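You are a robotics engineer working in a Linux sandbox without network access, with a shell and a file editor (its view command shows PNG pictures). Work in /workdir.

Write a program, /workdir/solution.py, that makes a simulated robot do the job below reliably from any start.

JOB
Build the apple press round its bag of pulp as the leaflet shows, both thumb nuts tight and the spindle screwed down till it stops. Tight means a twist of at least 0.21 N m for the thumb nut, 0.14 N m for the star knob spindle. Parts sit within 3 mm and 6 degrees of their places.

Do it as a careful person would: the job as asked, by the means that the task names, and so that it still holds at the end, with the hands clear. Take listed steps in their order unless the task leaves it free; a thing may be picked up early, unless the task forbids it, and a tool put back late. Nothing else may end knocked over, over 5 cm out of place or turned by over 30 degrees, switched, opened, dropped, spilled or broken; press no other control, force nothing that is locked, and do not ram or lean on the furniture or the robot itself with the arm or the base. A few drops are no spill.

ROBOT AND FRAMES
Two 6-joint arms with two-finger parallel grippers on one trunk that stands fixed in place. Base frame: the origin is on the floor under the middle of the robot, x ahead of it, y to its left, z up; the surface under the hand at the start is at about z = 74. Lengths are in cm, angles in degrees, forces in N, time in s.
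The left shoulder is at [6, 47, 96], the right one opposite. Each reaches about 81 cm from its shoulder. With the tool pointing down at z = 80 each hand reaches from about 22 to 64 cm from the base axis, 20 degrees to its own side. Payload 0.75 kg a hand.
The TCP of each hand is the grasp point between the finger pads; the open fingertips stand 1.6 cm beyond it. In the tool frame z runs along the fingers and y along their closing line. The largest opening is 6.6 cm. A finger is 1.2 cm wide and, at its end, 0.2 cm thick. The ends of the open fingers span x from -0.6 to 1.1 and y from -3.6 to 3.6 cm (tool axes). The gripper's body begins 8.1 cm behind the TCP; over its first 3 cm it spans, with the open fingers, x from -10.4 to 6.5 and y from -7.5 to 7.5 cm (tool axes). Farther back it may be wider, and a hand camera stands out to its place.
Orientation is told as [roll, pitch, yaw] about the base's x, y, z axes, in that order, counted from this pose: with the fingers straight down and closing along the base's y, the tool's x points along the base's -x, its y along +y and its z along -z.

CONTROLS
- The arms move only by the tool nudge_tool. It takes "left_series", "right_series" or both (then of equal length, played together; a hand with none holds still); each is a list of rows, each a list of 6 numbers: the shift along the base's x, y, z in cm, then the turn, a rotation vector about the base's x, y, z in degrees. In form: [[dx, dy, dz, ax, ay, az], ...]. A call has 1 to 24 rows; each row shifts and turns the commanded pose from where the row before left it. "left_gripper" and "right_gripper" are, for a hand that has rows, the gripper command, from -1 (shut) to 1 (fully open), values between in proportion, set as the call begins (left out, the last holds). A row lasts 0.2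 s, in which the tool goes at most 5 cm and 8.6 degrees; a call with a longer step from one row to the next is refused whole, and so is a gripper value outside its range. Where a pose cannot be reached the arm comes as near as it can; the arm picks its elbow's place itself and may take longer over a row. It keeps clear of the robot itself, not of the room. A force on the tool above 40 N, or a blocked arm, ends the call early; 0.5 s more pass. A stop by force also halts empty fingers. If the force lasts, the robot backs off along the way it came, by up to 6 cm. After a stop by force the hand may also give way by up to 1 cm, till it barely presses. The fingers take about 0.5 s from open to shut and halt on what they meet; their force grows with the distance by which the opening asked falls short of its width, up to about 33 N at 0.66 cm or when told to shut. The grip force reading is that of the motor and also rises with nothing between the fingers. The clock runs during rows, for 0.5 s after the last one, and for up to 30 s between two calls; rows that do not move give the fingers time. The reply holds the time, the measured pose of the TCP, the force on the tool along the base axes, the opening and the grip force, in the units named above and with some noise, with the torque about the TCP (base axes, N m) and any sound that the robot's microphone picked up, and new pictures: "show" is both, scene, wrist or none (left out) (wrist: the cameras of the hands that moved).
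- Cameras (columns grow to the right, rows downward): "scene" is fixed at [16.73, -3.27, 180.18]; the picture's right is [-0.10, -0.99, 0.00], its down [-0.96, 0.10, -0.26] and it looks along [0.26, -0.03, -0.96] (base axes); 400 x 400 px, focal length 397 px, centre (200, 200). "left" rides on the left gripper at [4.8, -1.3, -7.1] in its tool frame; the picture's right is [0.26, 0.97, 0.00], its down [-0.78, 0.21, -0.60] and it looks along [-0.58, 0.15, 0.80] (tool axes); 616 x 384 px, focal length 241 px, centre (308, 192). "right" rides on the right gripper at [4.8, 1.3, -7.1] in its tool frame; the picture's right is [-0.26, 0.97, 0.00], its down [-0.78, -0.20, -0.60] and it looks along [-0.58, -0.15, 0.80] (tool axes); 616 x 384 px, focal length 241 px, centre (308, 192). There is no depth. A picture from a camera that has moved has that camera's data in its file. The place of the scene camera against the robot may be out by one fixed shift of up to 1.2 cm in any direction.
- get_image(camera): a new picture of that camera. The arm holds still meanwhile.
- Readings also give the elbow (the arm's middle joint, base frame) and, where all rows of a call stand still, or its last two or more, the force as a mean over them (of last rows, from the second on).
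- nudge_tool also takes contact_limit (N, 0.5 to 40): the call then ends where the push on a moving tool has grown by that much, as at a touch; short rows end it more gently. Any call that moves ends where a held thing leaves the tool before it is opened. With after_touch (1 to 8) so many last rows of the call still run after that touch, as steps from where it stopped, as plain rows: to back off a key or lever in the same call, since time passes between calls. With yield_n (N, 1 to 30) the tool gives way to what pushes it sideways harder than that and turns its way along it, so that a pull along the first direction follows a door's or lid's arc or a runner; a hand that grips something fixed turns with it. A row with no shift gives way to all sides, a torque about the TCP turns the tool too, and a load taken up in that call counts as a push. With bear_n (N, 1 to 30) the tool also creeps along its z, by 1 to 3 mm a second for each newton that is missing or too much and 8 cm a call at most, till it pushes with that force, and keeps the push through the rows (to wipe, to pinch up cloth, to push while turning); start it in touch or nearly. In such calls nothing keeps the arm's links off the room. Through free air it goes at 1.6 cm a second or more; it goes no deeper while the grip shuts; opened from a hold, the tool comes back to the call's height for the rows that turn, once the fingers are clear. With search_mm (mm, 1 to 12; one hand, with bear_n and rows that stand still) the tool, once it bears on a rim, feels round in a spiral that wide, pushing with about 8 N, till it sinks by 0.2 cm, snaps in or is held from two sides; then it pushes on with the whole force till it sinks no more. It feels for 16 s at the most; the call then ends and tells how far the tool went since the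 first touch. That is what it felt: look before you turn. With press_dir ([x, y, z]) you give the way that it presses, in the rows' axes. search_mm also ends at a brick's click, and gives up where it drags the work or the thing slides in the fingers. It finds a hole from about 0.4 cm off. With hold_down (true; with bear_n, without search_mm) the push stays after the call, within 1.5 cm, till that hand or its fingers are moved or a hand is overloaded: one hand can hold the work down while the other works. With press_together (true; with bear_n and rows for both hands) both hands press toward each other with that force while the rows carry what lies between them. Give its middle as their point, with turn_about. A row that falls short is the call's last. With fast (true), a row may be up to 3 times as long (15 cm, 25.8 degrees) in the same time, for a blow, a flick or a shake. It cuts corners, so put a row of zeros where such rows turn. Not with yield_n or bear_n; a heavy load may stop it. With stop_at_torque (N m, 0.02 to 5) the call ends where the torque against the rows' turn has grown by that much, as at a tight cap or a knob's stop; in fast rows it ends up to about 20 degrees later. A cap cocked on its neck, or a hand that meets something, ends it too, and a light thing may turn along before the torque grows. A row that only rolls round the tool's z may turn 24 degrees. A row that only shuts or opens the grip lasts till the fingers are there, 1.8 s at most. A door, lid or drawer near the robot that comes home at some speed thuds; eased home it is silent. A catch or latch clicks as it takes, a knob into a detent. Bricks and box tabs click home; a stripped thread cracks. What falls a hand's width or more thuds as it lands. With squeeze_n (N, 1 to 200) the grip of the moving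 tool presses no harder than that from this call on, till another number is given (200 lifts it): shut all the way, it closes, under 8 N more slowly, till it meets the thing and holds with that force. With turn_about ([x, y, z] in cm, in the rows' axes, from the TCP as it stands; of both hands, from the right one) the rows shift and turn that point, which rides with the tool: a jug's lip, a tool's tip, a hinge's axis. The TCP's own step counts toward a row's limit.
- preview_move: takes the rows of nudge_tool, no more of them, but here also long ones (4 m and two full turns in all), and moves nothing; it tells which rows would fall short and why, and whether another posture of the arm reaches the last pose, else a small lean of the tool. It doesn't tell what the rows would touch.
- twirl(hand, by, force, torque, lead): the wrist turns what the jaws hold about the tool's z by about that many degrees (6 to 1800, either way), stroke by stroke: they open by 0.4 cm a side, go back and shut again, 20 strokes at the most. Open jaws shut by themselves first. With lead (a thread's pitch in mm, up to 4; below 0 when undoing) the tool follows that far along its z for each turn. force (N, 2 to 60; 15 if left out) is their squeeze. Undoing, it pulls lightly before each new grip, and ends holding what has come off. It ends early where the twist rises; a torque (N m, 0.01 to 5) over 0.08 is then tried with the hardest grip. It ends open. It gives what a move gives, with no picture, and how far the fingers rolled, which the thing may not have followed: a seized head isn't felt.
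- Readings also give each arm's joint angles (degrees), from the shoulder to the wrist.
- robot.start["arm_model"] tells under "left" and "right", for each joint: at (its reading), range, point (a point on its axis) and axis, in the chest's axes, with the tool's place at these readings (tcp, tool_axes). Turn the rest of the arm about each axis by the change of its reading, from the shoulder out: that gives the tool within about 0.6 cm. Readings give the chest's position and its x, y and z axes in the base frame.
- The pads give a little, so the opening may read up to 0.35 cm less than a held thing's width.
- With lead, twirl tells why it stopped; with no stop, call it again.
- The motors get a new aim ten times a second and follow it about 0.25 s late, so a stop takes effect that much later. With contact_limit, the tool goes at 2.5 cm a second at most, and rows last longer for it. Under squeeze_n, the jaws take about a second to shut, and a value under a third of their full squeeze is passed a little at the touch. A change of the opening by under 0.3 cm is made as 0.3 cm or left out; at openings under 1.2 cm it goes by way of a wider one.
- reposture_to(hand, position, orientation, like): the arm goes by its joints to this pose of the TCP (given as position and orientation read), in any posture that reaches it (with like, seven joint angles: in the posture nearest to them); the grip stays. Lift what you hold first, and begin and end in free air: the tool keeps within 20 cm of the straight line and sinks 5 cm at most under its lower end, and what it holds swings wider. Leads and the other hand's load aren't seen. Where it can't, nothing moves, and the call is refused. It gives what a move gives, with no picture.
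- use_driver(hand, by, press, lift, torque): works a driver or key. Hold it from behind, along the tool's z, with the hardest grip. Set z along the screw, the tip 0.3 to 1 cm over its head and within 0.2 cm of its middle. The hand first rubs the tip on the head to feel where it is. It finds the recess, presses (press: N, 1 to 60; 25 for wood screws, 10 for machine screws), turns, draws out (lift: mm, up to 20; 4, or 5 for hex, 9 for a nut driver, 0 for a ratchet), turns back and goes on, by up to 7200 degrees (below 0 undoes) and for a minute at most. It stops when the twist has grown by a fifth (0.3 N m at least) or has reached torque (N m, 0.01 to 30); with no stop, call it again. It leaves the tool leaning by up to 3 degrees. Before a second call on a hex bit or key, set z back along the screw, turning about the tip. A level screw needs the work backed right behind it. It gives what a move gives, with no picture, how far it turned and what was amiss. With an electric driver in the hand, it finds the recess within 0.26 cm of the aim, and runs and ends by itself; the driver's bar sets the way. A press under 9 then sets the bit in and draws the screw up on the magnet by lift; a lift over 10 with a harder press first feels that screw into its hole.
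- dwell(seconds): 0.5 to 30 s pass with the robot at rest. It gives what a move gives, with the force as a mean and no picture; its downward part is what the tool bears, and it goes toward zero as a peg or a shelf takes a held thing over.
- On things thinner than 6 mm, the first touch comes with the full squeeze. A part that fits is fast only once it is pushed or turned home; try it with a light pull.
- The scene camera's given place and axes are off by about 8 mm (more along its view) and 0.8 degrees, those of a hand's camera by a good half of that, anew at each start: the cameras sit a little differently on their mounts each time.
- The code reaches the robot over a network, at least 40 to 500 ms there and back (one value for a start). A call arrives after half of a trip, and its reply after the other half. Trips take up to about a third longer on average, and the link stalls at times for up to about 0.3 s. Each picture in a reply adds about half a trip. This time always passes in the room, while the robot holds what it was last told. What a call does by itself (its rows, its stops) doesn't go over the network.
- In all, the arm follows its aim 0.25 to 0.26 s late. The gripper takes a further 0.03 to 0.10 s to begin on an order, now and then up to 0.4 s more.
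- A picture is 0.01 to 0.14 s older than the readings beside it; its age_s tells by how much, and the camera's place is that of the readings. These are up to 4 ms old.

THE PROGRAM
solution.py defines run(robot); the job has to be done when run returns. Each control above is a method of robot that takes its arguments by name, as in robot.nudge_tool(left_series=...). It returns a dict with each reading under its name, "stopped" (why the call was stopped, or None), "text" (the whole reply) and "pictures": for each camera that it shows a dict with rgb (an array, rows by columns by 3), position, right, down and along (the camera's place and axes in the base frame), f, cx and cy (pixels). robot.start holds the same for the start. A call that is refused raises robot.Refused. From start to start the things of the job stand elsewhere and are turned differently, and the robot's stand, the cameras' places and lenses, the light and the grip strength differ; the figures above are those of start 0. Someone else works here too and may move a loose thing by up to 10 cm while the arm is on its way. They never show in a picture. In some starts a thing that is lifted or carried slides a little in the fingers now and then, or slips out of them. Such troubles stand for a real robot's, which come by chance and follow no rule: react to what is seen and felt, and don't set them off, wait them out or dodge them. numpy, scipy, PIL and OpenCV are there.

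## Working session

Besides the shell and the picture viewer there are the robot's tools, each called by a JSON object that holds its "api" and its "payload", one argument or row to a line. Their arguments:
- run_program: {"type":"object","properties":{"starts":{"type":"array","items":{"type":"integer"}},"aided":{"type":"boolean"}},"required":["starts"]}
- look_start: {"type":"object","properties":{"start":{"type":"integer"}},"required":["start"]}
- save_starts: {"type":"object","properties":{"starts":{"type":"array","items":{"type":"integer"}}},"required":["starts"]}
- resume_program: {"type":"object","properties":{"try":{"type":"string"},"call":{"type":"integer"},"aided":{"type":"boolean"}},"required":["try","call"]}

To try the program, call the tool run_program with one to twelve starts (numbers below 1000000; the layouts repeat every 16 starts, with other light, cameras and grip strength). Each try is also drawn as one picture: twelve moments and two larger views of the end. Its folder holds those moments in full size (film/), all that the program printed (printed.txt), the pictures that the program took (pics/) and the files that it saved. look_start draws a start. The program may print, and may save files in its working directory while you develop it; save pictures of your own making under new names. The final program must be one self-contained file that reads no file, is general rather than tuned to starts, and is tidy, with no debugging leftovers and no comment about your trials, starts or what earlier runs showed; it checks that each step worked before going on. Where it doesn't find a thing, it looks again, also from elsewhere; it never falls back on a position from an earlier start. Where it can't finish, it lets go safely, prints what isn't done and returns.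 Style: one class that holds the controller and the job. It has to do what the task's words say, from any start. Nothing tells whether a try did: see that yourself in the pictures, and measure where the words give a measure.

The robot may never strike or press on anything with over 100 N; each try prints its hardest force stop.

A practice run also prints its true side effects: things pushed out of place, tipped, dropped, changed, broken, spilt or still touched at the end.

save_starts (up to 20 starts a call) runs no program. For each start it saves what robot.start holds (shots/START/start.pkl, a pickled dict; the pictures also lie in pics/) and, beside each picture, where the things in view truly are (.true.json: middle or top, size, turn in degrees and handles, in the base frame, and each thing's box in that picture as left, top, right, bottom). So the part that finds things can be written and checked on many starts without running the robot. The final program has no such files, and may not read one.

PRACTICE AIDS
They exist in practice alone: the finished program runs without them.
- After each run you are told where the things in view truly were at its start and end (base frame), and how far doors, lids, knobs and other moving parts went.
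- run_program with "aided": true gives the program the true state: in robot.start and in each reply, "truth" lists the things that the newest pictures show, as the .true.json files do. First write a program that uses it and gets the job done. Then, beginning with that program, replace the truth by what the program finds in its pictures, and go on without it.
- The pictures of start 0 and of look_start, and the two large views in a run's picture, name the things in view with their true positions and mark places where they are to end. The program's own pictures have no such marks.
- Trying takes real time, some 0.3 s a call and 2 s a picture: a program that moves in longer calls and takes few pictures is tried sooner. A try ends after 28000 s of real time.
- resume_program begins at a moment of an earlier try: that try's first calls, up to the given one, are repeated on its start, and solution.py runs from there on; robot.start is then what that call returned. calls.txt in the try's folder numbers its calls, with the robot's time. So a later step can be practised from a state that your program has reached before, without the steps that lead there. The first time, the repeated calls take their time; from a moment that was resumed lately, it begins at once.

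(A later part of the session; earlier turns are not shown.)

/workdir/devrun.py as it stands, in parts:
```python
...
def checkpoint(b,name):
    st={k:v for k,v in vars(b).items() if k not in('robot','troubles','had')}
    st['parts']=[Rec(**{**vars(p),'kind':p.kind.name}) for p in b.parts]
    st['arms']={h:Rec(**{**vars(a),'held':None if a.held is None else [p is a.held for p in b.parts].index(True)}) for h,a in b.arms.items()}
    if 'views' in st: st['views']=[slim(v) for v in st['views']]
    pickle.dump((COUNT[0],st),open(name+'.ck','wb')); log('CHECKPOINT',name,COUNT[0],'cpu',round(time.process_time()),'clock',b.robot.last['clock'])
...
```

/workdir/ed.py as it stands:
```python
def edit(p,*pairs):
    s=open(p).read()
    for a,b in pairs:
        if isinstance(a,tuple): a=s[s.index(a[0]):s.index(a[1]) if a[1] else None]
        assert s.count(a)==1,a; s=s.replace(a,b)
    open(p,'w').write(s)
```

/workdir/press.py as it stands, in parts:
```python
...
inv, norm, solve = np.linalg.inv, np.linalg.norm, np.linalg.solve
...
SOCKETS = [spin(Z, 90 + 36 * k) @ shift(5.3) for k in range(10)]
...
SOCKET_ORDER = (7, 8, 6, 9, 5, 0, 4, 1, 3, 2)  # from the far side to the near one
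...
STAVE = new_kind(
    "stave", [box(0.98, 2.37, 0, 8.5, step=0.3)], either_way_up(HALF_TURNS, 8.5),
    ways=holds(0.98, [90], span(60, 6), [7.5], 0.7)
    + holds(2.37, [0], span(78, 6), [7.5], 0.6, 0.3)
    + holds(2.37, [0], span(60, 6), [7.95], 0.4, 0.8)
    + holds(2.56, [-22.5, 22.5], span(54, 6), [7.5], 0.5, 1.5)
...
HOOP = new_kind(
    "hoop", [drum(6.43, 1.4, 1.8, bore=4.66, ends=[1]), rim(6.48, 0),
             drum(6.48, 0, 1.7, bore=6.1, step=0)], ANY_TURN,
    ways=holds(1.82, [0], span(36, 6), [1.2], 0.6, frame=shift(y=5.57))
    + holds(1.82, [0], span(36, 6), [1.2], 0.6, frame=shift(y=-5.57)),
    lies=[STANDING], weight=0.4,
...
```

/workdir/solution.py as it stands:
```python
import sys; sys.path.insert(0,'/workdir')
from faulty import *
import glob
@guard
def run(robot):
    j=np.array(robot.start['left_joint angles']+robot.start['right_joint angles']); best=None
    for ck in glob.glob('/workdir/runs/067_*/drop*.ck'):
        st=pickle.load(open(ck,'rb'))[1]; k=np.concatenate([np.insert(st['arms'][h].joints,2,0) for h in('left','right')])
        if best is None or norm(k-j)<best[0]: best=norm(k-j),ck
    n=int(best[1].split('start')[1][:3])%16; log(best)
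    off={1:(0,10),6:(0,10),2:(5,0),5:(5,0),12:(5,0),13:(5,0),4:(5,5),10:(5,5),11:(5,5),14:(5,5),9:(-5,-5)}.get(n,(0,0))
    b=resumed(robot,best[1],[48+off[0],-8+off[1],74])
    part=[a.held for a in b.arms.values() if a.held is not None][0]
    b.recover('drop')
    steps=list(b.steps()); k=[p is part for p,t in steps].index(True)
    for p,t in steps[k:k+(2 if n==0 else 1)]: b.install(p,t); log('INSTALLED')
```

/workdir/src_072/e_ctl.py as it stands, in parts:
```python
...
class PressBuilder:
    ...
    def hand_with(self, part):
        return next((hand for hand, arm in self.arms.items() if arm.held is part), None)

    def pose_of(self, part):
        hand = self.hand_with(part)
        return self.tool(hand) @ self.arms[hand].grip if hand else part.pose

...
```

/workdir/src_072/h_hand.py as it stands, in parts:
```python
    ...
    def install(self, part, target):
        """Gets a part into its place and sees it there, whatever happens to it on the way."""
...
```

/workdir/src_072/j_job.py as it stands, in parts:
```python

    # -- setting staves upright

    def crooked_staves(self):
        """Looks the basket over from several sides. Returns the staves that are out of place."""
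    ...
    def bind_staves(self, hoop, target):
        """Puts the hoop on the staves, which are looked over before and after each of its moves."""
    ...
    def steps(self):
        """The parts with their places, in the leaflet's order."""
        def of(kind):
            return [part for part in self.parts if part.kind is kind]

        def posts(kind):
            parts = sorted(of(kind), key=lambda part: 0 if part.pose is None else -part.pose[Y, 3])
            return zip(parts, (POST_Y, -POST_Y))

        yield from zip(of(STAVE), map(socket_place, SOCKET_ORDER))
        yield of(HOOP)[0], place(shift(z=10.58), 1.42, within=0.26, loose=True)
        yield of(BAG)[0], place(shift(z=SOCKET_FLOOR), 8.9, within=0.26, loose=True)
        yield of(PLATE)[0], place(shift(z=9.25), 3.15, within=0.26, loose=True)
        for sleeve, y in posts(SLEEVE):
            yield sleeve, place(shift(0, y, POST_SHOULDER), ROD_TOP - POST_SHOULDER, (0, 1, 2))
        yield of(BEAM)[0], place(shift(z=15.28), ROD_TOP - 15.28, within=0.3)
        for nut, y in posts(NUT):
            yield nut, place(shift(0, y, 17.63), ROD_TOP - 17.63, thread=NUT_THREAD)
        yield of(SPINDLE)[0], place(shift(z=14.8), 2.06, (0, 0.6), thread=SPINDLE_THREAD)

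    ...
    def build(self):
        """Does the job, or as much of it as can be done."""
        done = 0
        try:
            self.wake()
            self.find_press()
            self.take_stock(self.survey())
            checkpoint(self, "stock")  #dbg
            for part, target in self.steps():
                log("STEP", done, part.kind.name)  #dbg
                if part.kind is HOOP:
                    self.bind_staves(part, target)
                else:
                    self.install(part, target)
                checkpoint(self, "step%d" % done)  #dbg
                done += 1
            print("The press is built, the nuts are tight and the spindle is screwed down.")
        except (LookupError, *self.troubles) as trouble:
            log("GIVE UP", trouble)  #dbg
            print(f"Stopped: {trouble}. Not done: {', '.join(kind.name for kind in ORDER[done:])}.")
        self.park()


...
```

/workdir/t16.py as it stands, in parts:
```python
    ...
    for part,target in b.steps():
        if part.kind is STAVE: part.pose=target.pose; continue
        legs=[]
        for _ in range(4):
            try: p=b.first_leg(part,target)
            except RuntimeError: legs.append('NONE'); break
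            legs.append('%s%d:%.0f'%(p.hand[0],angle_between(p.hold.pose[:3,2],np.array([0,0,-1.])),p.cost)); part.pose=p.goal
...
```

{"api": "resume_program", "payload": {
  "try": "067_start145",
  "call": 245,
  "aided": true
}}

```text
start 145: the program ran to its end; ended at 1018 s after 159 calls; force stops 0; side effects: none; picture: runs/074_start145/film.png
truly, at the start (base frame, cm): stave middle [56.5, 36.0, 79.1], turned -90.0 degrees; stave middle [56.5, 30.2, 79.1], turned -90.0 degrees; stave middle [56.5, 24.4, 79.1], turned -90.0 degrees; stave middle [56.5, 18.6, 79.1], turned -90.0 degrees; stave middle [48.0, 36.0, 79.1], turned -90.0 degrees; stave middle [48.0, 30.2, 79.1], turned -90.0 degrees; stave middle [48.0, 24.4, 79.1], turned -90.0 degrees; stave middle [48.0, 18.6, 79.1], turned -90.0 degrees; stave middle [39.5, 36.0, 79.1], turned -90.0 degrees; stave middle [39.5, 30.2, 79.1], turned -90.0 degrees; steel hoop middle [38.5, -19.5, 75.8], turned -90.0 degrees; apple pulp bag middle [36.6, -33.9, 78.9], turned -48.0 degrees; pressing plate middle [50.5, -17.0, 76.8], turned -90.0 degrees; cross beam middle [58.5, -24.0, 76.9], turned -90.0 degrees; black sleeve middle [34.3, 20.4, 76.7], turned -57.0 degrees; black sleeve middle [52.4, 18.6, 76.7], turned 25.0 degrees
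truly, at the end (base frame, cm): stave middle [53.4, 0.2, 81.8], turned -108.0 degrees; stave middle [53.0, 3.6, 81.7], turned 108.0 degrees; stave middle [51.1, -2.3, 81.7], turned -145.0 degrees; stave middle [51.1, 6.3, 81.7], turned -36.0 degrees; stave middle [44.5, 26.1, 76.1], turned 146.0 degrees; stave middle [48.0, 30.2, 79.1], turned -90.0 degrees; stave middle [48.0, 24.4, 79.1], turned -90.0 degrees; stave middle [48.0, 18.6, 79.1], turned -90.0 degrees; stave middle [39.5, 36.0, 79.1], turned -90.0 degrees; stave middle [39.5, 30.2, 79.1], turned -90.0 degrees; steel hoop middle [38.5, -19.5, 75.8], turned -90.0 degrees; apple pulp bag middle [36.6, -33.9, 78.9], turned -49.0 degrees; pressing plate middle [50.5, -17.0, 76.8], turned -90.0 degrees; cross beam middle [58.5, -24.0, 76.9], turned -90.0 degrees; black sleeve middle [52.4, 18.6, 76.7], turned 25.0 degrees; thumb nut middle [33.0, 34.0, 75.7], turned -90.0 degrees
Trouble: drop.
Trouble: neither hand can take the stave to its place.
Trouble: neither hand can take the stave to its place.
Trouble: neither hand can take the stave to its place.
Trouble: neither hand can take the stave to its place.
Trouble: neither hand can take the stave to its place.
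Trouble: neither hand can take the stave to its place.
Trouble: neither hand can take the stave to its place.
Trouble: neither hand can take the stave to its place.
Trouble: neither hand can take the stave to its place.
Trouble: neither hand can take the stave to its place.
Trouble: neither hand can take the stave to its place.
Trouble: neither hand can take the stave to its place.
Trouble: neither hand can take the stave to its place.
Trouble: neither hand can take the stave to its place.
```

{"api": "resume_program", "payload": {
  "try": "067_start149",
  "call": 375,
  "aided": true
}}

```text
start 149: the program ran to its end; ended at 1203 s after 177 calls; force stops 0; side effects: none; picture: runs/075_start149/film.png
truly, at the start (base frame, cm): stave middle [61.5, 26.0, 79.1], turned -90.0 degrees; stave middle [61.5, 20.2, 79.1], turned -90.0 degrees; stave middle [61.5, 14.4, 79.1], turned -90.0 degrees; stave middle [61.5, 8.6, 79.1], turned -90.0 degrees; stave middle [53.0, 26.0, 79.1], turned -90.0 degrees; stave middle [53.0, 20.2, 79.1], turned -90.0 degrees; stave middle [53.0, 14.4, 79.1], turned -90.0 degrees; stave middle [53.0, 8.6, 79.1], turned -90.0 degrees; stave middle [44.5, 26.0, 79.1], turned -90.0 degrees; stave middle [44.5, 20.2, 79.1], turned -90.0 degrees; steel hoop middle [41.9, -34.0, 75.8], turned -177.0 degrees; apple pulp bag middle [42.7, -52.1, 78.0], turned -40.0 degrees; pressing plate middle [55.5, -27.0, 76.8], turned -90.0 degrees; cross beam middle [63.5, -34.0, 76.9], turned -90.0 degrees; black sleeve middle [39.9, 5.1, 76.7], turned 156.0 degrees; black sleeve middle [69.8, 20.5, 74.8], turned 91.0 degrees
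truly, at the end (base frame, cm): stave middle [58.0, -9.6, 81.7], turned -108.0 degrees; stave middle [58.0, -6.3, 81.7], turned -72.0 degrees; stave middle [56.1, -12.3, 81.7], turned -144.0 degrees; stave middle [56.1, -3.7, 81.7], turned -35.0 degrees; stave middle [44.6, 13.0, 76.0], turned 123.0 degrees; stave middle [53.0, 20.2, 79.1], turned -90.0 degrees; stave middle [53.1, 14.4, 79.2], turned -90.0 degrees; stave middle [53.0, 8.6, 79.1], turned -90.0 degrees; stave middle [44.5, 26.0, 79.1], turned -90.0 degrees; stave middle [44.5, 20.2, 79.1], turned -90.0 degrees; steel hoop middle [41.9, -34.0, 75.8], turned -177.0 degrees; apple pulp bag middle [42.7, -52.1, 78.0], turned -40.0 degrees; pressing plate middle [55.5, -27.0, 76.8], turned -90.0 degrees; cross beam middle [63.5, -34.0, 76.9], turned -90.0 degrees; black sleeve middle [39.9, 5.1, 76.7], turned 156.0 degrees; black sleeve middle [69.8, 20.5, 74.8], turned 91.0 degrees
Trouble: drop.
Trouble: neither hand can take the stave to its place.
Trouble: neither hand can take the stave to its place.
Trouble: neither hand can take the stave to its place.
Trouble: neither hand can take the stave to its place.
Trouble: neither hand can take the stave to its place.
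Trouble: neither hand can take the stave to its place.
Trouble: neither hand can take the stave to its place.
Trouble: neither hand can take the stave to its place.
Trouble: neither hand can take the stave to its place.
Trouble: neither hand can take the stave to its place.
Trouble: neither hand can take the stave to its place.
Trouble: neither hand can take the stave to its place.
Trouble: neither hand can take the stave to its place.
Trouble: neither hand can take the stave to its place.
```

```bash
cd /workdir; export OMP_NUM_THREADS=1 OPENBLAS_NUM_THREADS=1; grep -n "self.parts\b" src/*.py; python - <<'E'
from ed import edit
edit('src/j_job.py',
('''    # -- setting staves upright

''','''    # -- the staves and the hoop

    def fill_socket(self, k, target):
        """Puts a stave in the k-th socket. One that can't be had waits till the others are in."""
        for others_left in reversed(range(len(SOCKETS) - k)):
            part = self.parts[k]
            try:
                return self.install(part, target)
            except LookupError as trouble:
                in_the_way = norm((self.pose_of(part) - target.pose)[:3, 3]) < 3
                if in_the_way or self.hand_with(part) or not others_left:
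                    raise
                print(f"Put off: {trouble}.")
                self.parts.insert(len(SOCKETS) - 1, self.parts.pop(k))

'''),
('''        yield from zip(of(STAVE), map(socket_place, SOCKET_ORDER))
''','''        yield from zip(self.parts, map(socket_place, SOCKET_ORDER))
'''),
('''                if part.kind is HOOP:
                    self.bind_staves(part, target)
''','''                if part.kind is STAVE:
                    self.fill_socket(done, target)
                elif part.kind is HOOP:
                    self.bind_staves(part, target)
'''))
E
./build.sh; sed -n 1,140p src/e_ctl.py
```

```text
src/e_ctl.py:36:        self.parts = [new_part(STAVE, holder_place(holder).pose) for holder in HOLDERS]
src/e_ctl.py:107:        for part in self.parts:
src/f_find.py:207:        for stave in self.parts:
src/f_find.py:213:            self.parts.append(new_part(kind))
src/f_find.py:214:            self.identify(self.parts[-1], views)
src/j_job.py:89:            return [part for part in self.parts if part.kind is kind]
undefined set() unused set()
unknown attrs set() 2116 lines

# ---------------------------------------------------------------- controller and job

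FINGER_SKIN = skin(FINGER[:1], 0.45), skin(FINGER[1:], 1.0)
HAND_CORNERS = np.vstack([solid.corners for solid in FINGER[:1] + PALM + camera_body("left")])
BACK_OFF = 3.5  # how far behind a hold the approach begins
SPARE, WIDE_SPARE, LET_GO = 1.1, 1.4, 0.6  # opening beyond the part: to take, screw, release
EMPTY = 0.4  # fingers that shut further than this hold nothing
LIGHT_SQUEEZE, FULL_SQUEEZE = 10, 200
ARM_GAP, CARRY_HEIGHT, HALT_PRICE = 2.5, 25, 2.0
DETOURS = (0, 4), (0, 8), (3, 7), (0, 13), (5, 12), (10, 4), (10, 16), (18, 12), (16, 24), (30, 0)
MISS_WEIGHTS = np.array([1, 1, 0.3, 0.07, 0.07, 0.07])
RELUCTANCE = np.array([0.08, 0.12, 0.09, 0.03, 0.03, 0.02])  # of each joint, in fine moves
SIGHT = unit(np.array([-0.27, 0.0, 1.0]))  # a hand camera's line of sight between the fingers
SURVEY = [(0, -4, 0, 20), (0, 0, 45, 35), (-2, 0, -45, 5), (-12, 0, 10, -5), (6, 8, -10, 40),
          (-12, 18, 0, -10), (8, 20, -30, 10), (14, 30, 0, 25), (2, 32, 40, -10),
          (-14, 38, 0, -10), (4, 45, -20, 5), (0, 12, 70, 45)]  # x, y, heading and tilt
CALIBRATION_DOUBT = np.array([1.5, 1.5, 1.5, 4, 4, 4] + [3] * 3 + [2] * 3 + [0.15] * 3 + [0.3] * 3)
FINE_DOUBT, BOLD_DOUBT, WIDE_DOUBT = np.repeat([(0.08, 0.12), (0.3, 0.6), (1.5, 3)], 3, axis=1)
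FIX_NOISE = np.diag(np.square([0.02] * 3 + [0.04] * 3))
NO_SHIFT, STILL = np.zeros((1, 3)), [[0.0] * 6]
CELL, CELL_GRID, PROBE = 0.4, (116, 290), 1.0  # a map of the table, at PROBE over it
CELLS = grid(-21.6 + CELL * np.arange(CELL_GRID[0]), -58 + CELL * np.arange(CELL_GRID[1]), [PROBE])
CELLS[:, Z] += BOARD_TOP * on_board(CELLS)


class PressBuilder:
    """Steers both arms, keeps track of the parts and builds the press."""

    def __init__(self, robot):
        self.robot = robot
        self.troubles = (RuntimeError, ValueError, robot.Refused)
        self.chance = np.random.default_rng(0)
        self.base = EYE
        self.fixed = fixtures()
        self.parts = [new_part(STAVE, holder_place(holder).pose) for holder in HOLDERS]
        self.arms = {hand: Rec(
            aim=None, trim=np.zeros(6), calibration=np.zeros(18), fixes=[],
            mount=camera_mount(hand), held=None, grip=None, gauge=0.0,
            palm=skin(PALM + camera_body(hand), 1.1)) for hand in SIDE}
        self.note_reply(robot.start)
        for arm in self.arms.values():
            arm.aim = arm.joints + sag(arm.joints)

    # -- readings and the arms' model

    def note_reply(self, reply):
        for hand, arm in self.arms.items():
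            pose = shift(*reply[f"{hand}_position"])
            turn = Rotation.from_euler("xyz", reply[f"{hand}_orientation"], degrees=True)
            pose[:3, :3] = turn.as_matrix()
            arm.joints = unchain(hand, inv(shoulder(hand)) @ pose @ spin(Y, 180))
            arm.width = reply[f"{hand}_grip_width"]
            arm.force = np.array(reply[f"{hand}_contact_force"])  #dbg
            arm.torque = np.array(reply[f"{hand}_ft_torque"])  #dbg
        return reply

    def call(self, control, **arguments):
        return self.note_reply(getattr(self.robot, control)(**arguments))

    def nudge(self, hand, rows, **options):
        return self.call("nudge_tool", **{f"{hand}_series": rows}, **options)

    def ends(self, hand, calibration=None):
        """The calibrated shoulder pose, joint offsets and tool offset."""
        c = self.arms[hand].calibration if calibration is None else calibration
        return self.base @ shoulder(hand) @ motion(c[6:12]), c[:6], motion(c[12:])

    def tool(self, hand, joints=None, calibration=None):
        """Where the tool truly is at these joint readings (by default, the newest)."""
        root, offsets, flange = self.ends(hand, calibration)
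        joints = self.arms[hand].joints if joints is None else joints
        return root @ chain(hand, joints + offsets)[1] @ flange

    def joints_for(self, hand, tool):
        """The joint readings at which the tool truly has this pose."""
        root, offsets, flange = self.ends(hand)
        return unchain(hand, inv(root) @ tool @ inv(flange)) - offsets

    def spine(self, hand, joints):
        """The elbow, the wrist and the back of the gripper."""
        root, offsets, _ = self.ends(hand)
        elbow, tool = [root @ pose for pose in chain(hand, joints + offsets)]
        return np.concatenate([elbow[..., None, :3, 3],
                               moved(tool, np.array([[0, 0, -20.0], [0, 0, -17.0]]))], -2)

    def body(self, hand, joints=None, width=None):
        """The arm and its gripper as a shape."""
        arm = self.arms[hand]
        joints = arm.joints if joints is None else joints
        elbow, wrist, back = self.spine(hand, joints)
        gripper = mirrored(FINGER, arm.width if width is None else width) + PALM + camera_body(hand)
        return placed(gripper, self.tool(hand, joints)) + link(elbow, wrist) + link(wrist, back)

    # -- what stands where

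    def hand_with(self, part):
        return next((hand for hand, arm in self.arms.items() if arm.held is part), None)

    def pose_of(self, part):
        hand = self.hand_with(part)
        return self.tool(hand) @ self.arms[hand].grip if hand else part.pose

    def things(self, leave_out=None):
        """Table and board, then the other fixtures, then every part whose place is known."""
        shape = list(self.fixed)
        for part in self.parts:
            if part.pose is not None and part is not leave_out:
                shape += placed(part.kind.shape, self.pose_of(part))
        return shape

    def clearance(self, hand, joints, obstacles, width=None, load=None, cap=2.0):
        """The least gap from the arm, and the points `load` that it carries, to the obstacles."""
        arm, joints = self.arms[hand], np.reshape(joints, (-1, 6))
        sets = [(arm.palm, 0.6)] + ([] if load is None else [(load, 0.0)])
        for points, pad in zip(FINGER_SKIN, (0.0, 0.4)):
            one = points + (0, (arm.width if width is None else width) / 2, 0)
            sets.append((np.vstack([one, one * (1, -1, 1)]), pad))
        local = np.vstack([points for points, _ in sets])
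        pads = np.concatenate([np.full(len(points), pad) for points, pad in sets])
        gaps = distance(obstacles, moved(self.tool(hand, joints), local).reshape(-1, 3), cap + 0.6)
        elbow, wrist, back = np.moveaxis(self.spine(hand, joints), 1, 0)
        axis = np.stack([back] + [wrist + (elbow - wrist) * k / 12 for k in range(13)], 1)
        links = distance(obstacles, axis.reshape(-1, 3), cap + LINK_RADIUS) - LINK_RADIUS
        return np.minimum((gaps.reshape(len(joints), -1) - pads).min(1),
                          links.reshape(len(joints), -1).min(1))

    def load_of(self, hand):
        """Points all over the held part, in the tool frame."""
        arm = self.arms[hand]
        return None if arm.held is None else moved(arm.grip, arm.held.kind.skin)

    # -- moving

    def send(self, hand, aims, twist=None):
        """Runs the arm through these joint commands. Tells whether the twist limit ended that."""
        arm, rows = self.arms[hand], []
        poses = chain(hand, np.vstack([arm.aim, aims]))[1]
        before = arm.joints  #dbg
        for row in step_between(poses[:-1], poses[1:]):
```

```bash
cd /workdir; python - <<'E'
from ed import edit
edit('solution.py',("    for p,t in steps[k:k+(2 if n==0 else 1)]: b.install(p,t); log('INSTALLED')\n","    for i in range(k,10): b.fill_socket(i,steps[i][1]); log('INSTALLED',i); checkpoint(b,'step%d'%i)\n"))
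E
```

```text
(no output)
```

{"api": "resume_program", "payload": {
  "try": "067_start149",
  "call": 375,
  "aided": true
}}

```text
start 149: the program ran to its end; ended at 1772 s after 518 calls; force stops 0; side effects: none; picture: runs/076_start149/film.png
truly, at the start (base frame, cm): stave middle [61.5, 26.0, 79.1], turned -90.0 degrees; stave middle [61.5, 20.2, 79.1], turned -90.0 degrees; stave middle [61.5, 14.4, 79.1], turned -90.0 degrees; stave middle [61.5, 8.6, 79.1], turned -90.0 degrees; stave middle [53.0, 26.0, 79.1], turned -90.0 degrees; stave middle [53.0, 20.2, 79.1], turned -90.0 degrees; stave middle [53.0, 14.4, 79.1], turned -90.0 degrees; stave middle [53.0, 8.6, 79.1], turned -90.0 degrees; stave middle [44.5, 26.0, 79.1], turned -90.0 degrees; stave middle [44.5, 20.2, 79.1], turned -90.0 degrees; steel hoop middle [41.9, -34.0, 75.8], turned -177.0 degrees; apple pulp bag middle [42.7, -52.1, 78.0], turned -40.0 degrees; pressing plate middle [55.5, -27.0, 76.8], turned -90.0 degrees; cross beam middle [63.5, -34.0, 76.9], turned -90.0 degrees; black sleeve middle [39.9, 5.1, 76.7], turned 156.0 degrees; black sleeve middle [69.8, 20.5, 74.8], turned 91.0 degrees
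truly, at the end (base frame, cm): stave middle [58.0, -9.6, 81.7], turned -108.0 degrees; stave middle [58.0, -6.3, 81.7], turned -72.0 degrees; stave middle [56.1, -12.3, 81.7], turned -144.0 degrees; stave middle [56.1, -3.7, 81.7], turned -35.0 degrees; stave middle [47.9, -6.3, 81.7], turned 72.0 degrees; stave middle [53.0, -13.3, 81.7], turned 180.0 degrees; stave middle [53.0, -2.6, 81.7], turned 0.0 degrees; stave middle [49.9, -12.3, 81.7], turned -35.0 degrees; stave middle [49.9, -3.7, 81.7], turned -142.0 degrees; stave middle [48.0, -9.7, 81.7], turned -72.0 degrees; steel hoop middle [41.9, -34.0, 75.8], turned -177.0 degrees; apple pulp bag middle [42.7, -52.1, 78.0], turned -40.0 degrees; pressing plate middle [55.5, -27.0, 76.8], turned -90.0 degrees; cross beam middle [63.5, -34.0, 76.9], turned -90.0 degrees; black sleeve middle [39.9, 5.1, 76.7], turned 156.0 degrees; black sleeve middle [69.8, 20.5, 74.8], turned 91.0 degrees
Trouble: drop.
Trouble: neither hand can take the stave to its place.
Trouble: neither hand can take the stave to its place.
Trouble: neither hand can take the stave to its place.
Trouble: neither hand can take the stave to its place.
Trouble: neither hand can take the stave to its place.
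Trouble: neither hand can take the stave to its place.
Trouble: neither hand can take the stave to its place.
Trouble: neither hand can take the stave to its place.
Trouble: neither hand can take the stave to its place.
Trouble: neither hand can take the stave to its place.
Trouble: neither hand can take the stave to its place.
Trouble: neither hand can take the stave to its place.
Trouble: neither hand can take the stave to its place.
Trouble: neither hand can take the stave to its place.
Put off: the stave won't go into its place.
Trouble: neither hand can take the stave to its place.
```

```bash
cd /workdir; ./build.sh; rm -rf src_077; cp -r src src_077; cp final.py final_077.py; cp final.py solution.py; grep -n "dbg\|open(\|pickle\|truth\|log(" solution.py; head -30 solution.py; awk 'length>100' solution.py | wc -l
```

```text
undefined set() unused set()
unknown attrs set() 2116 lines
331:    logs = np.log(sample(view.rgb, project(view, points)) + 8.0)
"""Builds the apple press round its bag of pulp.

The hand cameras first calibrate both arms on the press and its parts board, then find the parts by
their colours and edges. Each part is fetched, measured in the fingers, seated under the eye of the
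other hand and checked where it rests. The nuts and the spindle are turned till the twist is there.

Lengths are in cm and angles in degrees. Poses are 4 x 4 matrices in the press frame: its origin
is on the table top under the middle of the press, z is up and the spout points along -x.
A step that goes wrong raises RuntimeError and is tried anew; LookupError ends the job.
"""
from itertools import islice, product
from types import SimpleNamespace as Rec

import cv2
import numpy as np
from scipy.spatial.distance import cdist
from scipy.spatial.transform import Rotation

X, Y, Z = 0, 1, 2
EYE = np.eye(4)
inv, norm, solve = np.linalg.inv, np.linalg.norm, np.linalg.solve


# ---------------------------------------------------------------- rigid motions

def spin(axis, degrees):
    """The turn about an axis. Like most helpers here, it also takes whole arrays."""
    angle, i, j = np.radians(degrees), (axis + 1) % 3, (axis + 2) % 3
    pose = np.zeros(np.shape(angle) + (4, 4)) + EYE
    pose[..., i, i] = pose[..., j, j] = np.cos(angle)
0
```

{"api": "run_program", "payload": {
  "starts": [150,151,152,153,154,155,156,157,158,159]
}}

```text
start 150: the program ran to its end; ended at 2684 s after 1287 calls; force stops 0; side effects: none; picture: runs/077_start150/film.png
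truly, at the start (base frame, cm): stave middle [56.5, 36.0, 79.1], turned -90.0 degrees; stave middle [56.5, 30.2, 79.1], turned -90.0 degrees; stave middle [56.5, 24.4, 79.1], turned -90.0 degrees; stave middle [56.5, 18.6, 79.1], turned -90.0 degrees; stave middle [48.0, 36.0, 79.1], turned -90.0 degrees; stave middle [48.0, 30.2, 79.1], turned -90.0 degrees; stave middle [48.0, 24.4, 79.1], turned -90.0 degrees; stave middle [48.0, 18.6, 79.1], turned -90.0 degrees; stave middle [39.5, 36.0, 79.1], turned -90.0 degrees; stave middle [39.5, 30.2, 79.1], turned -90.0 degrees; steel hoop middle [38.5, -19.5, 75.8], turned -90.0 degrees; apple pulp bag middle [40.9, -36.0, 78.9], turned 94.0 degrees; pressing plate middle [50.5, -17.0, 76.8], turned -90.0 degrees; cross beam middle [58.5, -24.0, 76.9], turned -90.0 degrees; black sleeve middle [31.6, 43.5, 74.8], turned 180.0 degrees; black sleeve middle [40.6, 24.6, 76.7], turned -165.0 degrees
truly, at the end (base frame, cm): stave middle [51.1, -2.2, 81.7], turned -145.0 degrees; stave middle [48.0, -3.3, 81.7], turned 0.0 degrees; stave middle [44.9, -2.2, 81.7], turned -36.0 degrees; stave middle [42.8, 0.5, 81.7], turned -72.0 degrees; steel hoop middle [48.0, 2.0, 85.5], turned -164.0 degrees; apple pulp bag middle [47.9, 2.2, 81.5], turned 176.0 degrees; pressing plate middle [48.0, 2.1, 85.2], turned -100.0 degrees; cross beam middle [47.9, 2.0, 90.1], turned -90.0 degrees; black sleeve middle [48.0, -7.7, 87.5], turned -55.0 degrees; thumb nut middle [47.9, 11.8, 91.7], turned -177.0 degrees; thumb nut middle [47.9, -7.8, 91.7], turned -42.0 degrees; star knob spindle middle [47.9, 2.0, 90.9], turned 80.0 degrees
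The press is built, the nuts are tight and the spindle is screwed down.

start 151: the program ran to its end; ended at 2689 s after 1431 calls; force stops 0; side effects: none; picture: runs/077_start151/film.png
truly, at the start (base frame, cm): stave middle [56.5, 26.0, 79.1], turned -90.0 degrees; stave middle [56.5, 20.2, 79.1], turned -90.0 degrees; stave middle [56.5, 14.4, 79.1], turned -90.0 degrees; stave middle [56.5, 8.6, 79.1], turned -90.0 degrees; stave middle [48.0, 26.0, 79.1], turned -90.0 degrees; stave middle [48.0, 20.2, 79.1], turned -90.0 degrees; stave middle [48.0, 14.4, 79.1], turned -90.0 degrees; stave middle [48.0, 8.6, 79.1], turned -90.0 degrees; stave middle [39.5, 26.0, 79.1], turned -90.0 degrees; stave middle [39.5, 20.2, 79.1], turned -90.0 degrees; steel hoop middle [38.5, -29.5, 75.8], turned -90.0 degrees; apple pulp bag middle [37.6, -44.3, 78.9], turned -105.0 degrees; pressing plate middle [50.5, -27.0, 76.8], turned -90.0 degrees; cross beam middle [58.5, -34.0, 76.9], turned -90.0 degrees; black sleeve middle [34.0, -4.1, 76.7], turned 98.0 degrees; black sleeve middle [29.0, -17.9, 75.8], turned -171.0 degrees
truly, at the end (base frame, cm): stave middle [51.1, -12.3, 81.7], turned -144.0 degrees; stave middle [51.1, -3.6, 81.7], turned -35.0 degrees; stave middle [48.0, -13.2, 81.7], turned 180.0 degrees; stave middle [47.9, -2.7, 81.7], turned 0.0 degrees; stave middle [44.8, -12.2, 81.7], turned -36.0 degrees; stave middle [44.9, -3.6, 81.7], turned -144.0 degrees; stave middle [42.9, -9.5, 81.7], turned -72.0 degrees; stave middle [42.9, -6.3, 81.7], turned 71.0 degrees; steel hoop middle [47.9, -8.0, 85.5], turned -170.0 degrees; apple pulp bag middle [47.9, -8.0, 81.5], turned -105.0 degrees; pressing plate middle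 [47.9, -8.0, 85.2], turned -70.0 degrees; cross beam middle [47.9, -7.9, 90.1], turned -90.0 degrees; black sleeve middle [48.0, 1.9, 87.5], turned 129.0 degrees; black sleeve middle [47.9, -17.7, 87.5], turned 165.0 degrees; thumb nut middle [48.0, 1.9, 91.7], turned 44.0 degrees; thumb nut middle [48.0, -17.7, 91.7], turned -32.0 degrees
The press is built, the nuts are tight and the spindle is screwed down.

start 152: the program ran to its end; ended at 3412 s after 1613 calls; force stops 0; side effects: none; picture: runs/077_start152/film.png
truly, at the start (base frame, cm): stave middle [56.5, 26.0, 79.1], turned -90.0 degrees; stave middle [56.5, 20.2, 79.1], turned -90.0 degrees; stave middle [56.5, 14.4, 79.1], turned -90.0 degrees; stave middle [56.5, 8.6, 79.1], turned -90.0 degrees; stave middle [48.0, 26.0, 79.1], turned -90.0 degrees; stave middle [48.0, 20.2, 79.1], turned -90.0 degrees; stave middle [48.0, 14.4, 79.1], turned -90.0 degrees; stave middle [48.0, 8.6, 79.1], turned -90.0 degrees; stave middle [39.5, 26.0, 79.1], turned -90.0 degrees; stave middle [39.5, 20.2, 79.1], turned -90.0 degrees; steel hoop middle [38.5, -29.5, 75.8], turned -90.0 degrees; apple pulp bag middle [34.4, -52.9, 78.0], turned -56.0 degrees; pressing plate middle [50.5, -27.0, 76.8], turned -90.0 degrees; cross beam middle [58.5, -34.0, 76.9], turned -90.0 degrees; black sleeve middle [64.9, 21.9, 74.8], turned 90.0 degrees; black sleeve middle [31.4, 10.8, 76.7], turned 19.0 degrees
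truly, at the end (base frame, cm): stave middle [52.9, -9.6, 81.7], turned -107.0 degrees; stave middle [53.0, -6.4, 81.7], turned -72.0 degrees; stave middle [51.0, -12.3, 81.7], turned -144.0 degrees; stave middle [51.0, -3.7, 81.7], turned -36.0 degrees; stave middle [47.9, -13.3, 81.7], turned 179.0 degrees; stave middle [47.9, -2.7, 81.7], turned 0.0 degrees; stave middle [44.8, -12.3, 81.7], turned -37.0 degrees; stave middle [44.8, -3.7, 81.7], turned -144.0 degrees; stave middle [42.9, -9.6, 81.7], turned -72.0 degrees; stave middle [42.9, -6.3, 81.7], turned 71.0 degrees; steel hoop middle [47.8, -8.0, 85.5], turned -30.0 degrees; apple pulp bag middle [47.9, -8.0, 81.5], turned -27.0 degrees; pressing plate middle [48.0, -8.0, 85.2], turned -65.0 degrees; cross beam middle [48.0, -8.0, 90.1], turned -90.0 degrees; thumb nut middle [48.0, 1.8, 91.7], turned 3.0 degrees; thumb nut middle [47.9, -17.8, 91.7], turned -145.0 degrees
Trouble: the stave has slid in the fingers.
The press is built, the nuts are tight and the spindle is screwed down.

start 153: the program ran to its end; ended at 2852 s after 1449 calls; force stops 0; side effects: none; picture: runs/077_start153/film.png
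truly, at the start (base frame, cm): stave middle [51.5, 21.0, 79.1], turned -90.0 degrees; stave middle [51.5, 15.2, 79.1], turned -90.0 degrees; stave middle [51.5, 9.4, 79.1], turned -90.0 degrees; stave middle [51.5, 3.6, 79.1], turned -90.0 degrees; stave middle [43.0, 21.0, 79.1], turned -90.0 degrees; stave middle [43.0, 15.2, 79.1], turned -90.0 degrees; stave middle [43.0, 9.4, 79.1], turned -90.0 degrees; stave middle [43.0, 3.6, 79.1], turned -90.0 degrees; stave middle [34.5, 21.0, 79.1], turned -90.0 degrees; stave middle [34.5, 15.2, 79.1], turned -90.0 degrees; steel hoop middle [33.5, -34.5, 75.8], turned -90.0 degrees; apple pulp bag middle [33.5, -46.8, 78.9], turned -90.0 degrees; pressing plate middle [45.5, -32.0, 76.8], turned -90.0 degrees; cross beam middle [53.5, -39.0, 76.9], turned -90.0 degrees; black sleeve middle [47.6, 2.9, 76.7], turned -159.0 degrees; black sleeve middle [56.7, 23.4, 76.7], turned -98.0 degrees
truly, at the end (base frame, cm): stave middle [47.9, -14.7, 81.7], turned -108.0 degrees; stave middle [48.0, -11.4, 81.7], turned -72.0 degrees; stave middle [46.0, -17.3, 81.7], turned -144.0 degrees; stave middle [46.0, -8.8, 81.7], turned -36.0 degrees; stave middle [43.0, -18.4, 81.7], turned -180.0 degrees; stave middle [42.9, -7.7, 81.7], turned -179.0 degrees; stave middle [39.8, -17.3, 81.7], turned -36.0 degrees; stave middle [39.8, -8.7, 81.7], turned -144.0 degrees; stave middle [37.8, -14.7, 81.7], turned -72.0 degrees; stave middle [37.9, -11.4, 81.7], turned 70.0 degrees; steel hoop middle [42.8, -13.1, 85.5], turned -9.0 degrees; apple pulp bag middle [42.9, -13.1, 81.5], turned -50.0 degrees; pressing plate middle [42.9, -12.9, 85.2], turned -60.0 degrees; cross beam middle [43.0, -13.1, 90.1], turned -90.0 degrees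; black sleeve middle [42.9, -22.9, 87.5], turned -148.0 degrees; black sleeve middle [43.0, -3.3, 87.5], turned -103.0 degrees
The press is built, the nuts are tight and the spindle is screwed down.

start 154: the program ran to its end; ended at 2747 s after 1478 calls; force stops 0; side effects: none; picture: runs/077_start154/film.png
truly, at the start (base frame, cm): stave middle [61.5, 31.0, 79.1], turned -90.0 degrees; stave middle [61.5, 25.2, 79.1], turned -90.0 degrees; stave middle [61.5, 19.4, 79.1], turned -90.0 degrees; stave middle [61.5, 13.6, 79.1], turned -90.0 degrees; stave middle [53.0, 31.0, 79.1], turned -90.0 degrees; stave middle [53.0, 25.2, 79.1], turned -90.0 degrees; stave middle [53.0, 19.4, 79.1], turned -90.0 degrees; stave middle [53.0, 13.6, 79.1], turned -90.0 degrees; stave middle [44.5, 31.0, 79.1], turned -90.0 degrees; stave middle [44.5, 25.2, 79.1], turned -90.0 degrees; steel hoop middle [43.5, -24.5, 75.8], turned -90.0 degrees; apple pulp bag middle [44.6, -44.0, 78.6], turned 151.0 degrees; pressing plate middle [55.5, -22.0, 76.8], turned -90.0 degrees; cross beam middle [63.5, -29.0, 76.9], turned -90.0 degrees; black sleeve middle [37.6, 16.4, 76.7], turned 89.0 degrees; black sleeve middle [32.9, 12.1, 74.8], turned -86.0 degrees
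truly, at the end (base frame, cm): stave middle [58.0, -4.7, 81.7], turned -107.0 degrees; stave middle [52.9, -8.3, 81.7], turned 180.0 degrees; stave middle [53.0, 2.3, 81.7], turned 0.0 degrees; stave middle [49.8, -7.3, 81.7], turned -36.0 degrees; stave middle [49.8, 1.3, 81.7], turned -144.0 degrees; stave middle [47.9, -4.6, 81.7], turned -72.0 degrees; stave middle [48.0, -1.4, 81.7], turned 72.0 degrees; steel hoop middle [52.9, -3.0, 85.5], turned -139.0 degrees; apple pulp bag middle [53.0, -3.0, 81.5], turned -100.0 degrees; pressing plate middle [52.9, -3.0, 85.2], turned -140.0 degrees; cross beam middle [53.0, -3.0, 90.1], turned -90.0 degrees; thumb nut middle [53.0, 6.8, 91.7], turned 87.0 degrees; thumb nut middle [52.9, -12.8, 91.7], turned 156.0 degrees; star knob spindle middle [53.0, -3.0, 90.9], turned 130.0 degrees
The press is built, the nuts are tight and the spindle is screwed down.

start 155: the program ran to its end; ended at 2818 s after 1485 calls; force stops 0; side effects: none; picture: runs/077_start155/film.png
truly, at the start (base frame, cm): stave middle [61.5, 31.0, 79.1], turned -90.0 degrees; stave middle [61.5, 25.2, 79.1], turned -90.0 degrees; stave middle [61.5, 19.4, 79.1], turned -90.0 degrees; stave middle [61.5, 13.6, 79.1], turned -90.0 degrees; stave middle [53.0, 31.0, 79.1], turned -90.0 degrees; stave middle [53.0, 25.2, 79.1], turned -90.0 degrees; stave middle [53.0, 19.4, 79.1], turned -90.0 degrees; stave middle [44.5, 31.0, 79.1], turned -90.0 degrees; stave middle [44.5, 25.2, 79.1], turned -90.0 degrees; steel hoop middle [43.5, -24.5, 75.8], turned -90.0 degrees; apple pulp bag middle [39.5, -40.8, 78.9], turned -81.0 degrees; pressing plate middle [55.5, -22.0, 76.8], turned -90.0 degrees; cross beam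 middle [63.5, -29.0, 76.9], turned -90.0 degrees; black sleeve middle [47.9, 18.5, 76.7], turned 150.0 degrees; black sleeve middle [64.1, 26.6, 76.7], turned -179.0 degrees; thumb nut middle [38.0, 24.3, 75.7], turned 117.0 degrees
truly, at the end (base frame, cm): stave middle [58.0, -4.6, 81.7], turned -107.0 degrees; stave middle [56.0, -7.3, 81.7], turned -144.0 degrees; stave middle [52.9, 2.2, 81.7], turned 0.0 degrees; stave middle [49.8, -7.2, 81.7], turned -36.0 degrees; stave middle [49.9, 1.3, 81.7], turned -144.0 degrees; stave middle [47.9, -4.7, 81.7], turned -71.0 degrees; stave middle [47.9, -1.3, 81.7], turned -109.0 degrees; steel hoop middle [52.9, -2.9, 85.5], turned 2.0 degrees; apple pulp bag middle [52.9, -3.0, 81.5], turned 18.0 degrees; pressing plate middle [52.9, -3.1, 85.2], turned -130.0 degrees; cross beam middle [52.9, -3.0, 90.1], turned -90.0 degrees; black sleeve middle [52.9, 6.8, 87.5], turned 143.0 degrees; thumb nut middle [52.9, 6.8, 91.7], turned 0.0 degrees; thumb nut middle [52.9, -12.8, 91.7], turned 177.0 degrees; star knob spindle middle [52.9, -3.0, 90.9], turned 170.0 degrees
The press is built, the nuts are tight and the spindle is screwed down.

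start 156: the program ran to its end; ended at 3131 s after 1587 calls; force stops 0; side effects: none; picture: runs/077_start156/film.png
truly, at the start (base frame, cm): stave middle [61.5, 26.0, 79.1], turned -90.0 degrees; stave middle [61.5, 20.2, 79.1], turned -90.0 degrees; stave middle [61.5, 14.4, 79.1], turned -90.0 degrees; stave middle [61.5, 8.6, 79.1], turned -90.0 degrees; stave middle [53.0, 26.0, 79.1], turned -90.0 degrees; stave middle [53.0, 20.2, 79.1], turned -90.0 degrees; stave middle [53.0, 14.4, 79.1], turned -90.0 degrees; stave middle [53.0, 8.6, 79.1], turned -90.0 degrees; stave middle [44.5, 26.0, 79.1], turned -90.0 degrees; stave middle [44.5, 20.2, 79.1], turned -90.0 degrees; steel hoop middle [43.5, -29.5, 75.8], turned -90.0 degrees; apple pulp bag middle [46.7, -51.3, 78.1], turned -17.0 degrees; pressing plate middle [55.5, -27.0, 76.8], turned -90.0 degrees; cross beam middle [63.5, -34.0, 76.9], turned -90.0 degrees; black sleeve middle [31.8, -2.3, 74.8], turned 94.0 degrees; black sleeve middle [35.3, -10.7, 76.7], turned -118.0 degrees
truly, at the end (base frame, cm): stave middle [57.9, -9.6, 81.7], turned -107.0 degrees; stave middle [53.0, -2.7, 81.7], turned -1.0 degrees; stave middle [49.8, -12.3, 81.7], turned -36.0 degrees; stave middle [49.9, -3.7, 81.7], turned -144.0 degrees; stave middle [47.9, -9.7, 81.7], turned -72.0 degrees; stave middle [47.9, -6.4, 81.7], turned -109.0 degrees; steel hoop middle [52.9, -8.0, 85.5], turned 0.0 degrees; apple pulp bag middle [52.9, -8.0, 81.5], turned 66.0 degrees; pressing plate middle [52.9, -8.0, 85.2], turned -80.0 degrees; cross beam middle [52.9, -8.0, 90.1], turned -90.0 degrees; black sleeve middle [53.0, 1.8, 87.5], turned -123.0 degrees; thumb nut middle [53.0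, 1.8, 91.7], turned 135.0 degrees; thumb nut middle [52.9, -17.8, 91.7], turned 34.0 degrees; star knob spindle middle [52.9, -8.0, 90.9], turned -180.0 degrees
Trouble: the stave has slid in the fingers.
Trouble: the stave has slid in the fingers.
The press is built, the nuts are tight and the spindle is screwed down.

start 157: the program ran to its end; ended at 2956 s after 1587 calls; force stops 0; side effects: none; picture: runs/077_start157/film.png
truly, at the start (base frame, cm): stave middle [61.5, 26.0, 79.1], turned -90.0 degrees; stave middle [61.5, 20.2, 79.1], turned -90.0 degrees; stave middle [61.5, 14.4, 79.1], turned -90.0 degrees; stave middle [61.5, 8.6, 79.1], turned -90.0 degrees; stave middle [53.0, 26.0, 79.1], turned -90.0 degrees; stave middle [53.0, 20.2, 79.1], turned -90.0 degrees; stave middle [53.0, 14.4, 79.1], turned -90.0 degrees; stave middle [53.0, 8.6, 79.1], turned -90.0 degrees; stave middle [44.5, 26.0, 79.1], turned -90.0 degrees; stave middle [44.5, 20.2, 79.1], turned -90.0 degrees; steel hoop middle [40.5, -33.1, 75.8], turned 76.0 degrees; apple pulp bag middle [43.1, -51.9, 78.0], turned 13.0 degrees; pressing plate middle [55.5, -27.0, 76.8], turned -90.0 degrees; cross beam middle [63.5, -34.0, 76.9], turned -90.0 degrees; black sleeve middle [35.9, -9.3, 76.7], turned 12.0 degrees; black sleeve middle [36.2, -3.1, 76.7], turned -68.0 degrees
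truly, at the end (base frame, cm): stave middle [58.0, -9.7, 81.7], turned -106.0 degrees; stave middle [52.9, -13.3, 81.7], turned 180.0 degrees; stave middle [49.9, -12.4, 81.7], turned -36.0 degrees; stave middle [47.9, -9.7, 81.7], turned -72.0 degrees; stave middle [47.9, -6.4, 81.7], turned -108.0 degrees; steel hoop middle [52.9, -8.0, 85.5], turned 8.0 degrees; apple pulp bag middle [52.8, -8.0, 81.5], turned 163.0 degrees; pressing plate middle [52.9, -8.1, 85.2], turned -90.0 degrees; cross beam middle [53.0, -7.9, 90.1], turned -90.0 degrees; thumb nut middle [53.0, 1.8, 91.7], turned -40.0 degrees; thumb nut middle [53.0, -17.8, 91.7], turned -19.0 degrees; star knob spindle middle [53.0, -7.9, 90.9], turned 70.0 degrees
The press is built, the nuts are tight and the spindle is screwed down.

start 158: the program ran to its end; ended at 2379 s after 1107 calls; force stops 0; side effects: none; picture: runs/077_start158/film.png
truly, at the start (base frame, cm): stave middle [61.5, 31.0, 79.1], turned -90.0 degrees; stave middle [61.5, 25.2, 79.1], turned -90.0 degrees; stave middle [61.5, 19.4, 79.1], turned -90.0 degrees; stave middle [61.5, 13.6, 79.1], turned -90.0 degrees; stave middle [53.0, 31.0, 79.1], turned -90.0 degrees; stave middle [53.0, 25.2, 79.1], turned -90.0 degrees; stave middle [53.0, 19.4, 79.1], turned -90.0 degrees; stave middle [53.0, 13.6, 79.1], turned -90.0 degrees; stave middle [44.5, 31.0, 79.1], turned -90.0 degrees; stave middle [44.5, 25.2, 79.1], turned -90.0 degrees; steel hoop middle [39.3, -26.9, 75.8], turned -69.0 degrees; apple pulp bag middle [53.4, -49.5, 78.0], turned 62.0 degrees; pressing plate middle [55.5, -22.0, 76.8], turned -90.0 degrees; cross beam middle [63.5, -29.0, 76.9], turned -90.0 degrees; black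 sleeve middle [36.1, 28.2, 76.7], turned 2.0 degrees; thumb nut middle [37.8, 33.8, 75.7], turned 71.0 degrees
truly, at the end (base frame, cm): stave middle [56.1, 1.3, 81.7], turned -37.0 degrees; stave middle [53.0, -8.3, 81.7], turned -180.0 degrees; stave middle [53.0, 2.3, 81.7], turned -1.0 degrees; stave middle [50.0, -7.3, 81.7], turned -37.0 degrees; stave middle [49.9, 1.3, 81.7], turned -144.0 degrees; stave middle [48.0, -4.7, 81.7], turned -72.0 degrees; stave middle [48.0, -1.4, 81.7], turned 71.0 degrees; steel hoop middle [52.9, -3.0, 85.5], turned 21.0 degrees; apple pulp bag middle [52.9, -3.0, 81.5], turned 143.0 degrees; pressing plate middle [53.1, -3.0, 85.2], turned -141.0 degrees; cross beam middle [63.5, -29.0, 76.9], turned -90.0 degrees; black sleeve middle [53.1, 6.8, 87.5], turned -39.0 degrees; black sleeve middle [36.1, 28.2, 76.7], turned 2.0 degrees; thumb nut middle [37.8, 33.8, 75.7], turned 71.0 degrees; thumb nut middle [38.8, 2.6, 75.7], turned 146.0 degrees; star knob spindle middle [38.9, -39.1, 77.1], turned 67.0 degrees
Trouble: the stave has slid in the fingers.
Stopped: the sleeve is nowhere to be seen. Not done: sleeve, beam, nut, nut, spindle.

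start 159: the program ran to its end; ended at 3245 s after 1603 calls; force stops 0; side effects: none; picture: runs/077_start159/film.png
truly, at the start (base frame, cm): stave middle [56.5, 26.0, 79.1], turned -90.0 degrees; stave middle [56.5, 20.2, 79.1], turned -90.0 degrees; stave middle [56.5, 14.4, 79.1], turned -90.0 degrees; stave middle [56.5, 8.6, 79.1], turned -90.0 degrees; stave middle [48.0, 26.0, 79.1], turned -90.0 degrees; stave middle [48.0, 20.2, 79.1], turned -90.0 degrees; stave middle [48.0, 14.4, 79.1], turned -90.0 degrees; stave middle [48.0, 8.6, 79.1], turned -90.0 degrees; stave middle [39.5, 26.0, 79.1], turned -90.0 degrees; stave middle [39.5, 20.2, 79.1], turned -90.0 degrees; steel hoop middle [32.6, -34.0, 75.8], turned 118.0 degrees; apple pulp bag middle [41.7, -52.5, 78.0], turned -157.0 degrees; pressing plate middle [50.5, -27.0, 76.8], turned -90.0 degrees; cross beam middle [58.5, -34.0, 76.9], turned -90.0 degrees; black sleeve middle [53.4, 14.0, 76.7], turned -106.0 degrees; black sleeve middle [35.3, -18.4, 76.7], turned 85.0 degrees
truly, at the end (base frame, cm): stave middle [52.9, -9.6, 81.7], turned -107.0 degrees; stave middle [53.0, -6.4, 81.7], turned -72.0 degrees; stave middle [51.1, -12.2, 81.7], turned -144.0 degrees; stave middle [51.0, -3.6, 81.7], turned -35.0 degrees; stave middle [47.9, -13.3, 81.7], turned 180.0 degrees; stave middle [48.0, -2.6, 81.7], turned 0.0 degrees; stave middle [44.8, -12.2, 81.7], turned -38.0 degrees; stave middle [44.8, -3.7, 81.7], turned -144.0 degrees; stave middle [42.8, -9.5, 81.7], turned -72.0 degrees; stave middle [42.9, -6.3, 81.7], turned 71.0 degrees; steel hoop middle [47.9, -8.0, 85.5], turned -130.0 degrees; apple pulp bag middle [47.8, -7.9, 81.5], turned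 -51.0 degrees; pressing plate middle [47.8, -7.8, 85.2], turned -71.0 degrees; cross beam middle [48.0, -7.9, 90.1], turned -90.0 degrees; black sleeve middle [47.9, 1.9, 87.5], turned -116.0 degrees; black sleeve middle [47.9, -17.8, 87.5], turned 32.0 degrees
The press is built, the nuts are tight and the spindle is screwed down.
```

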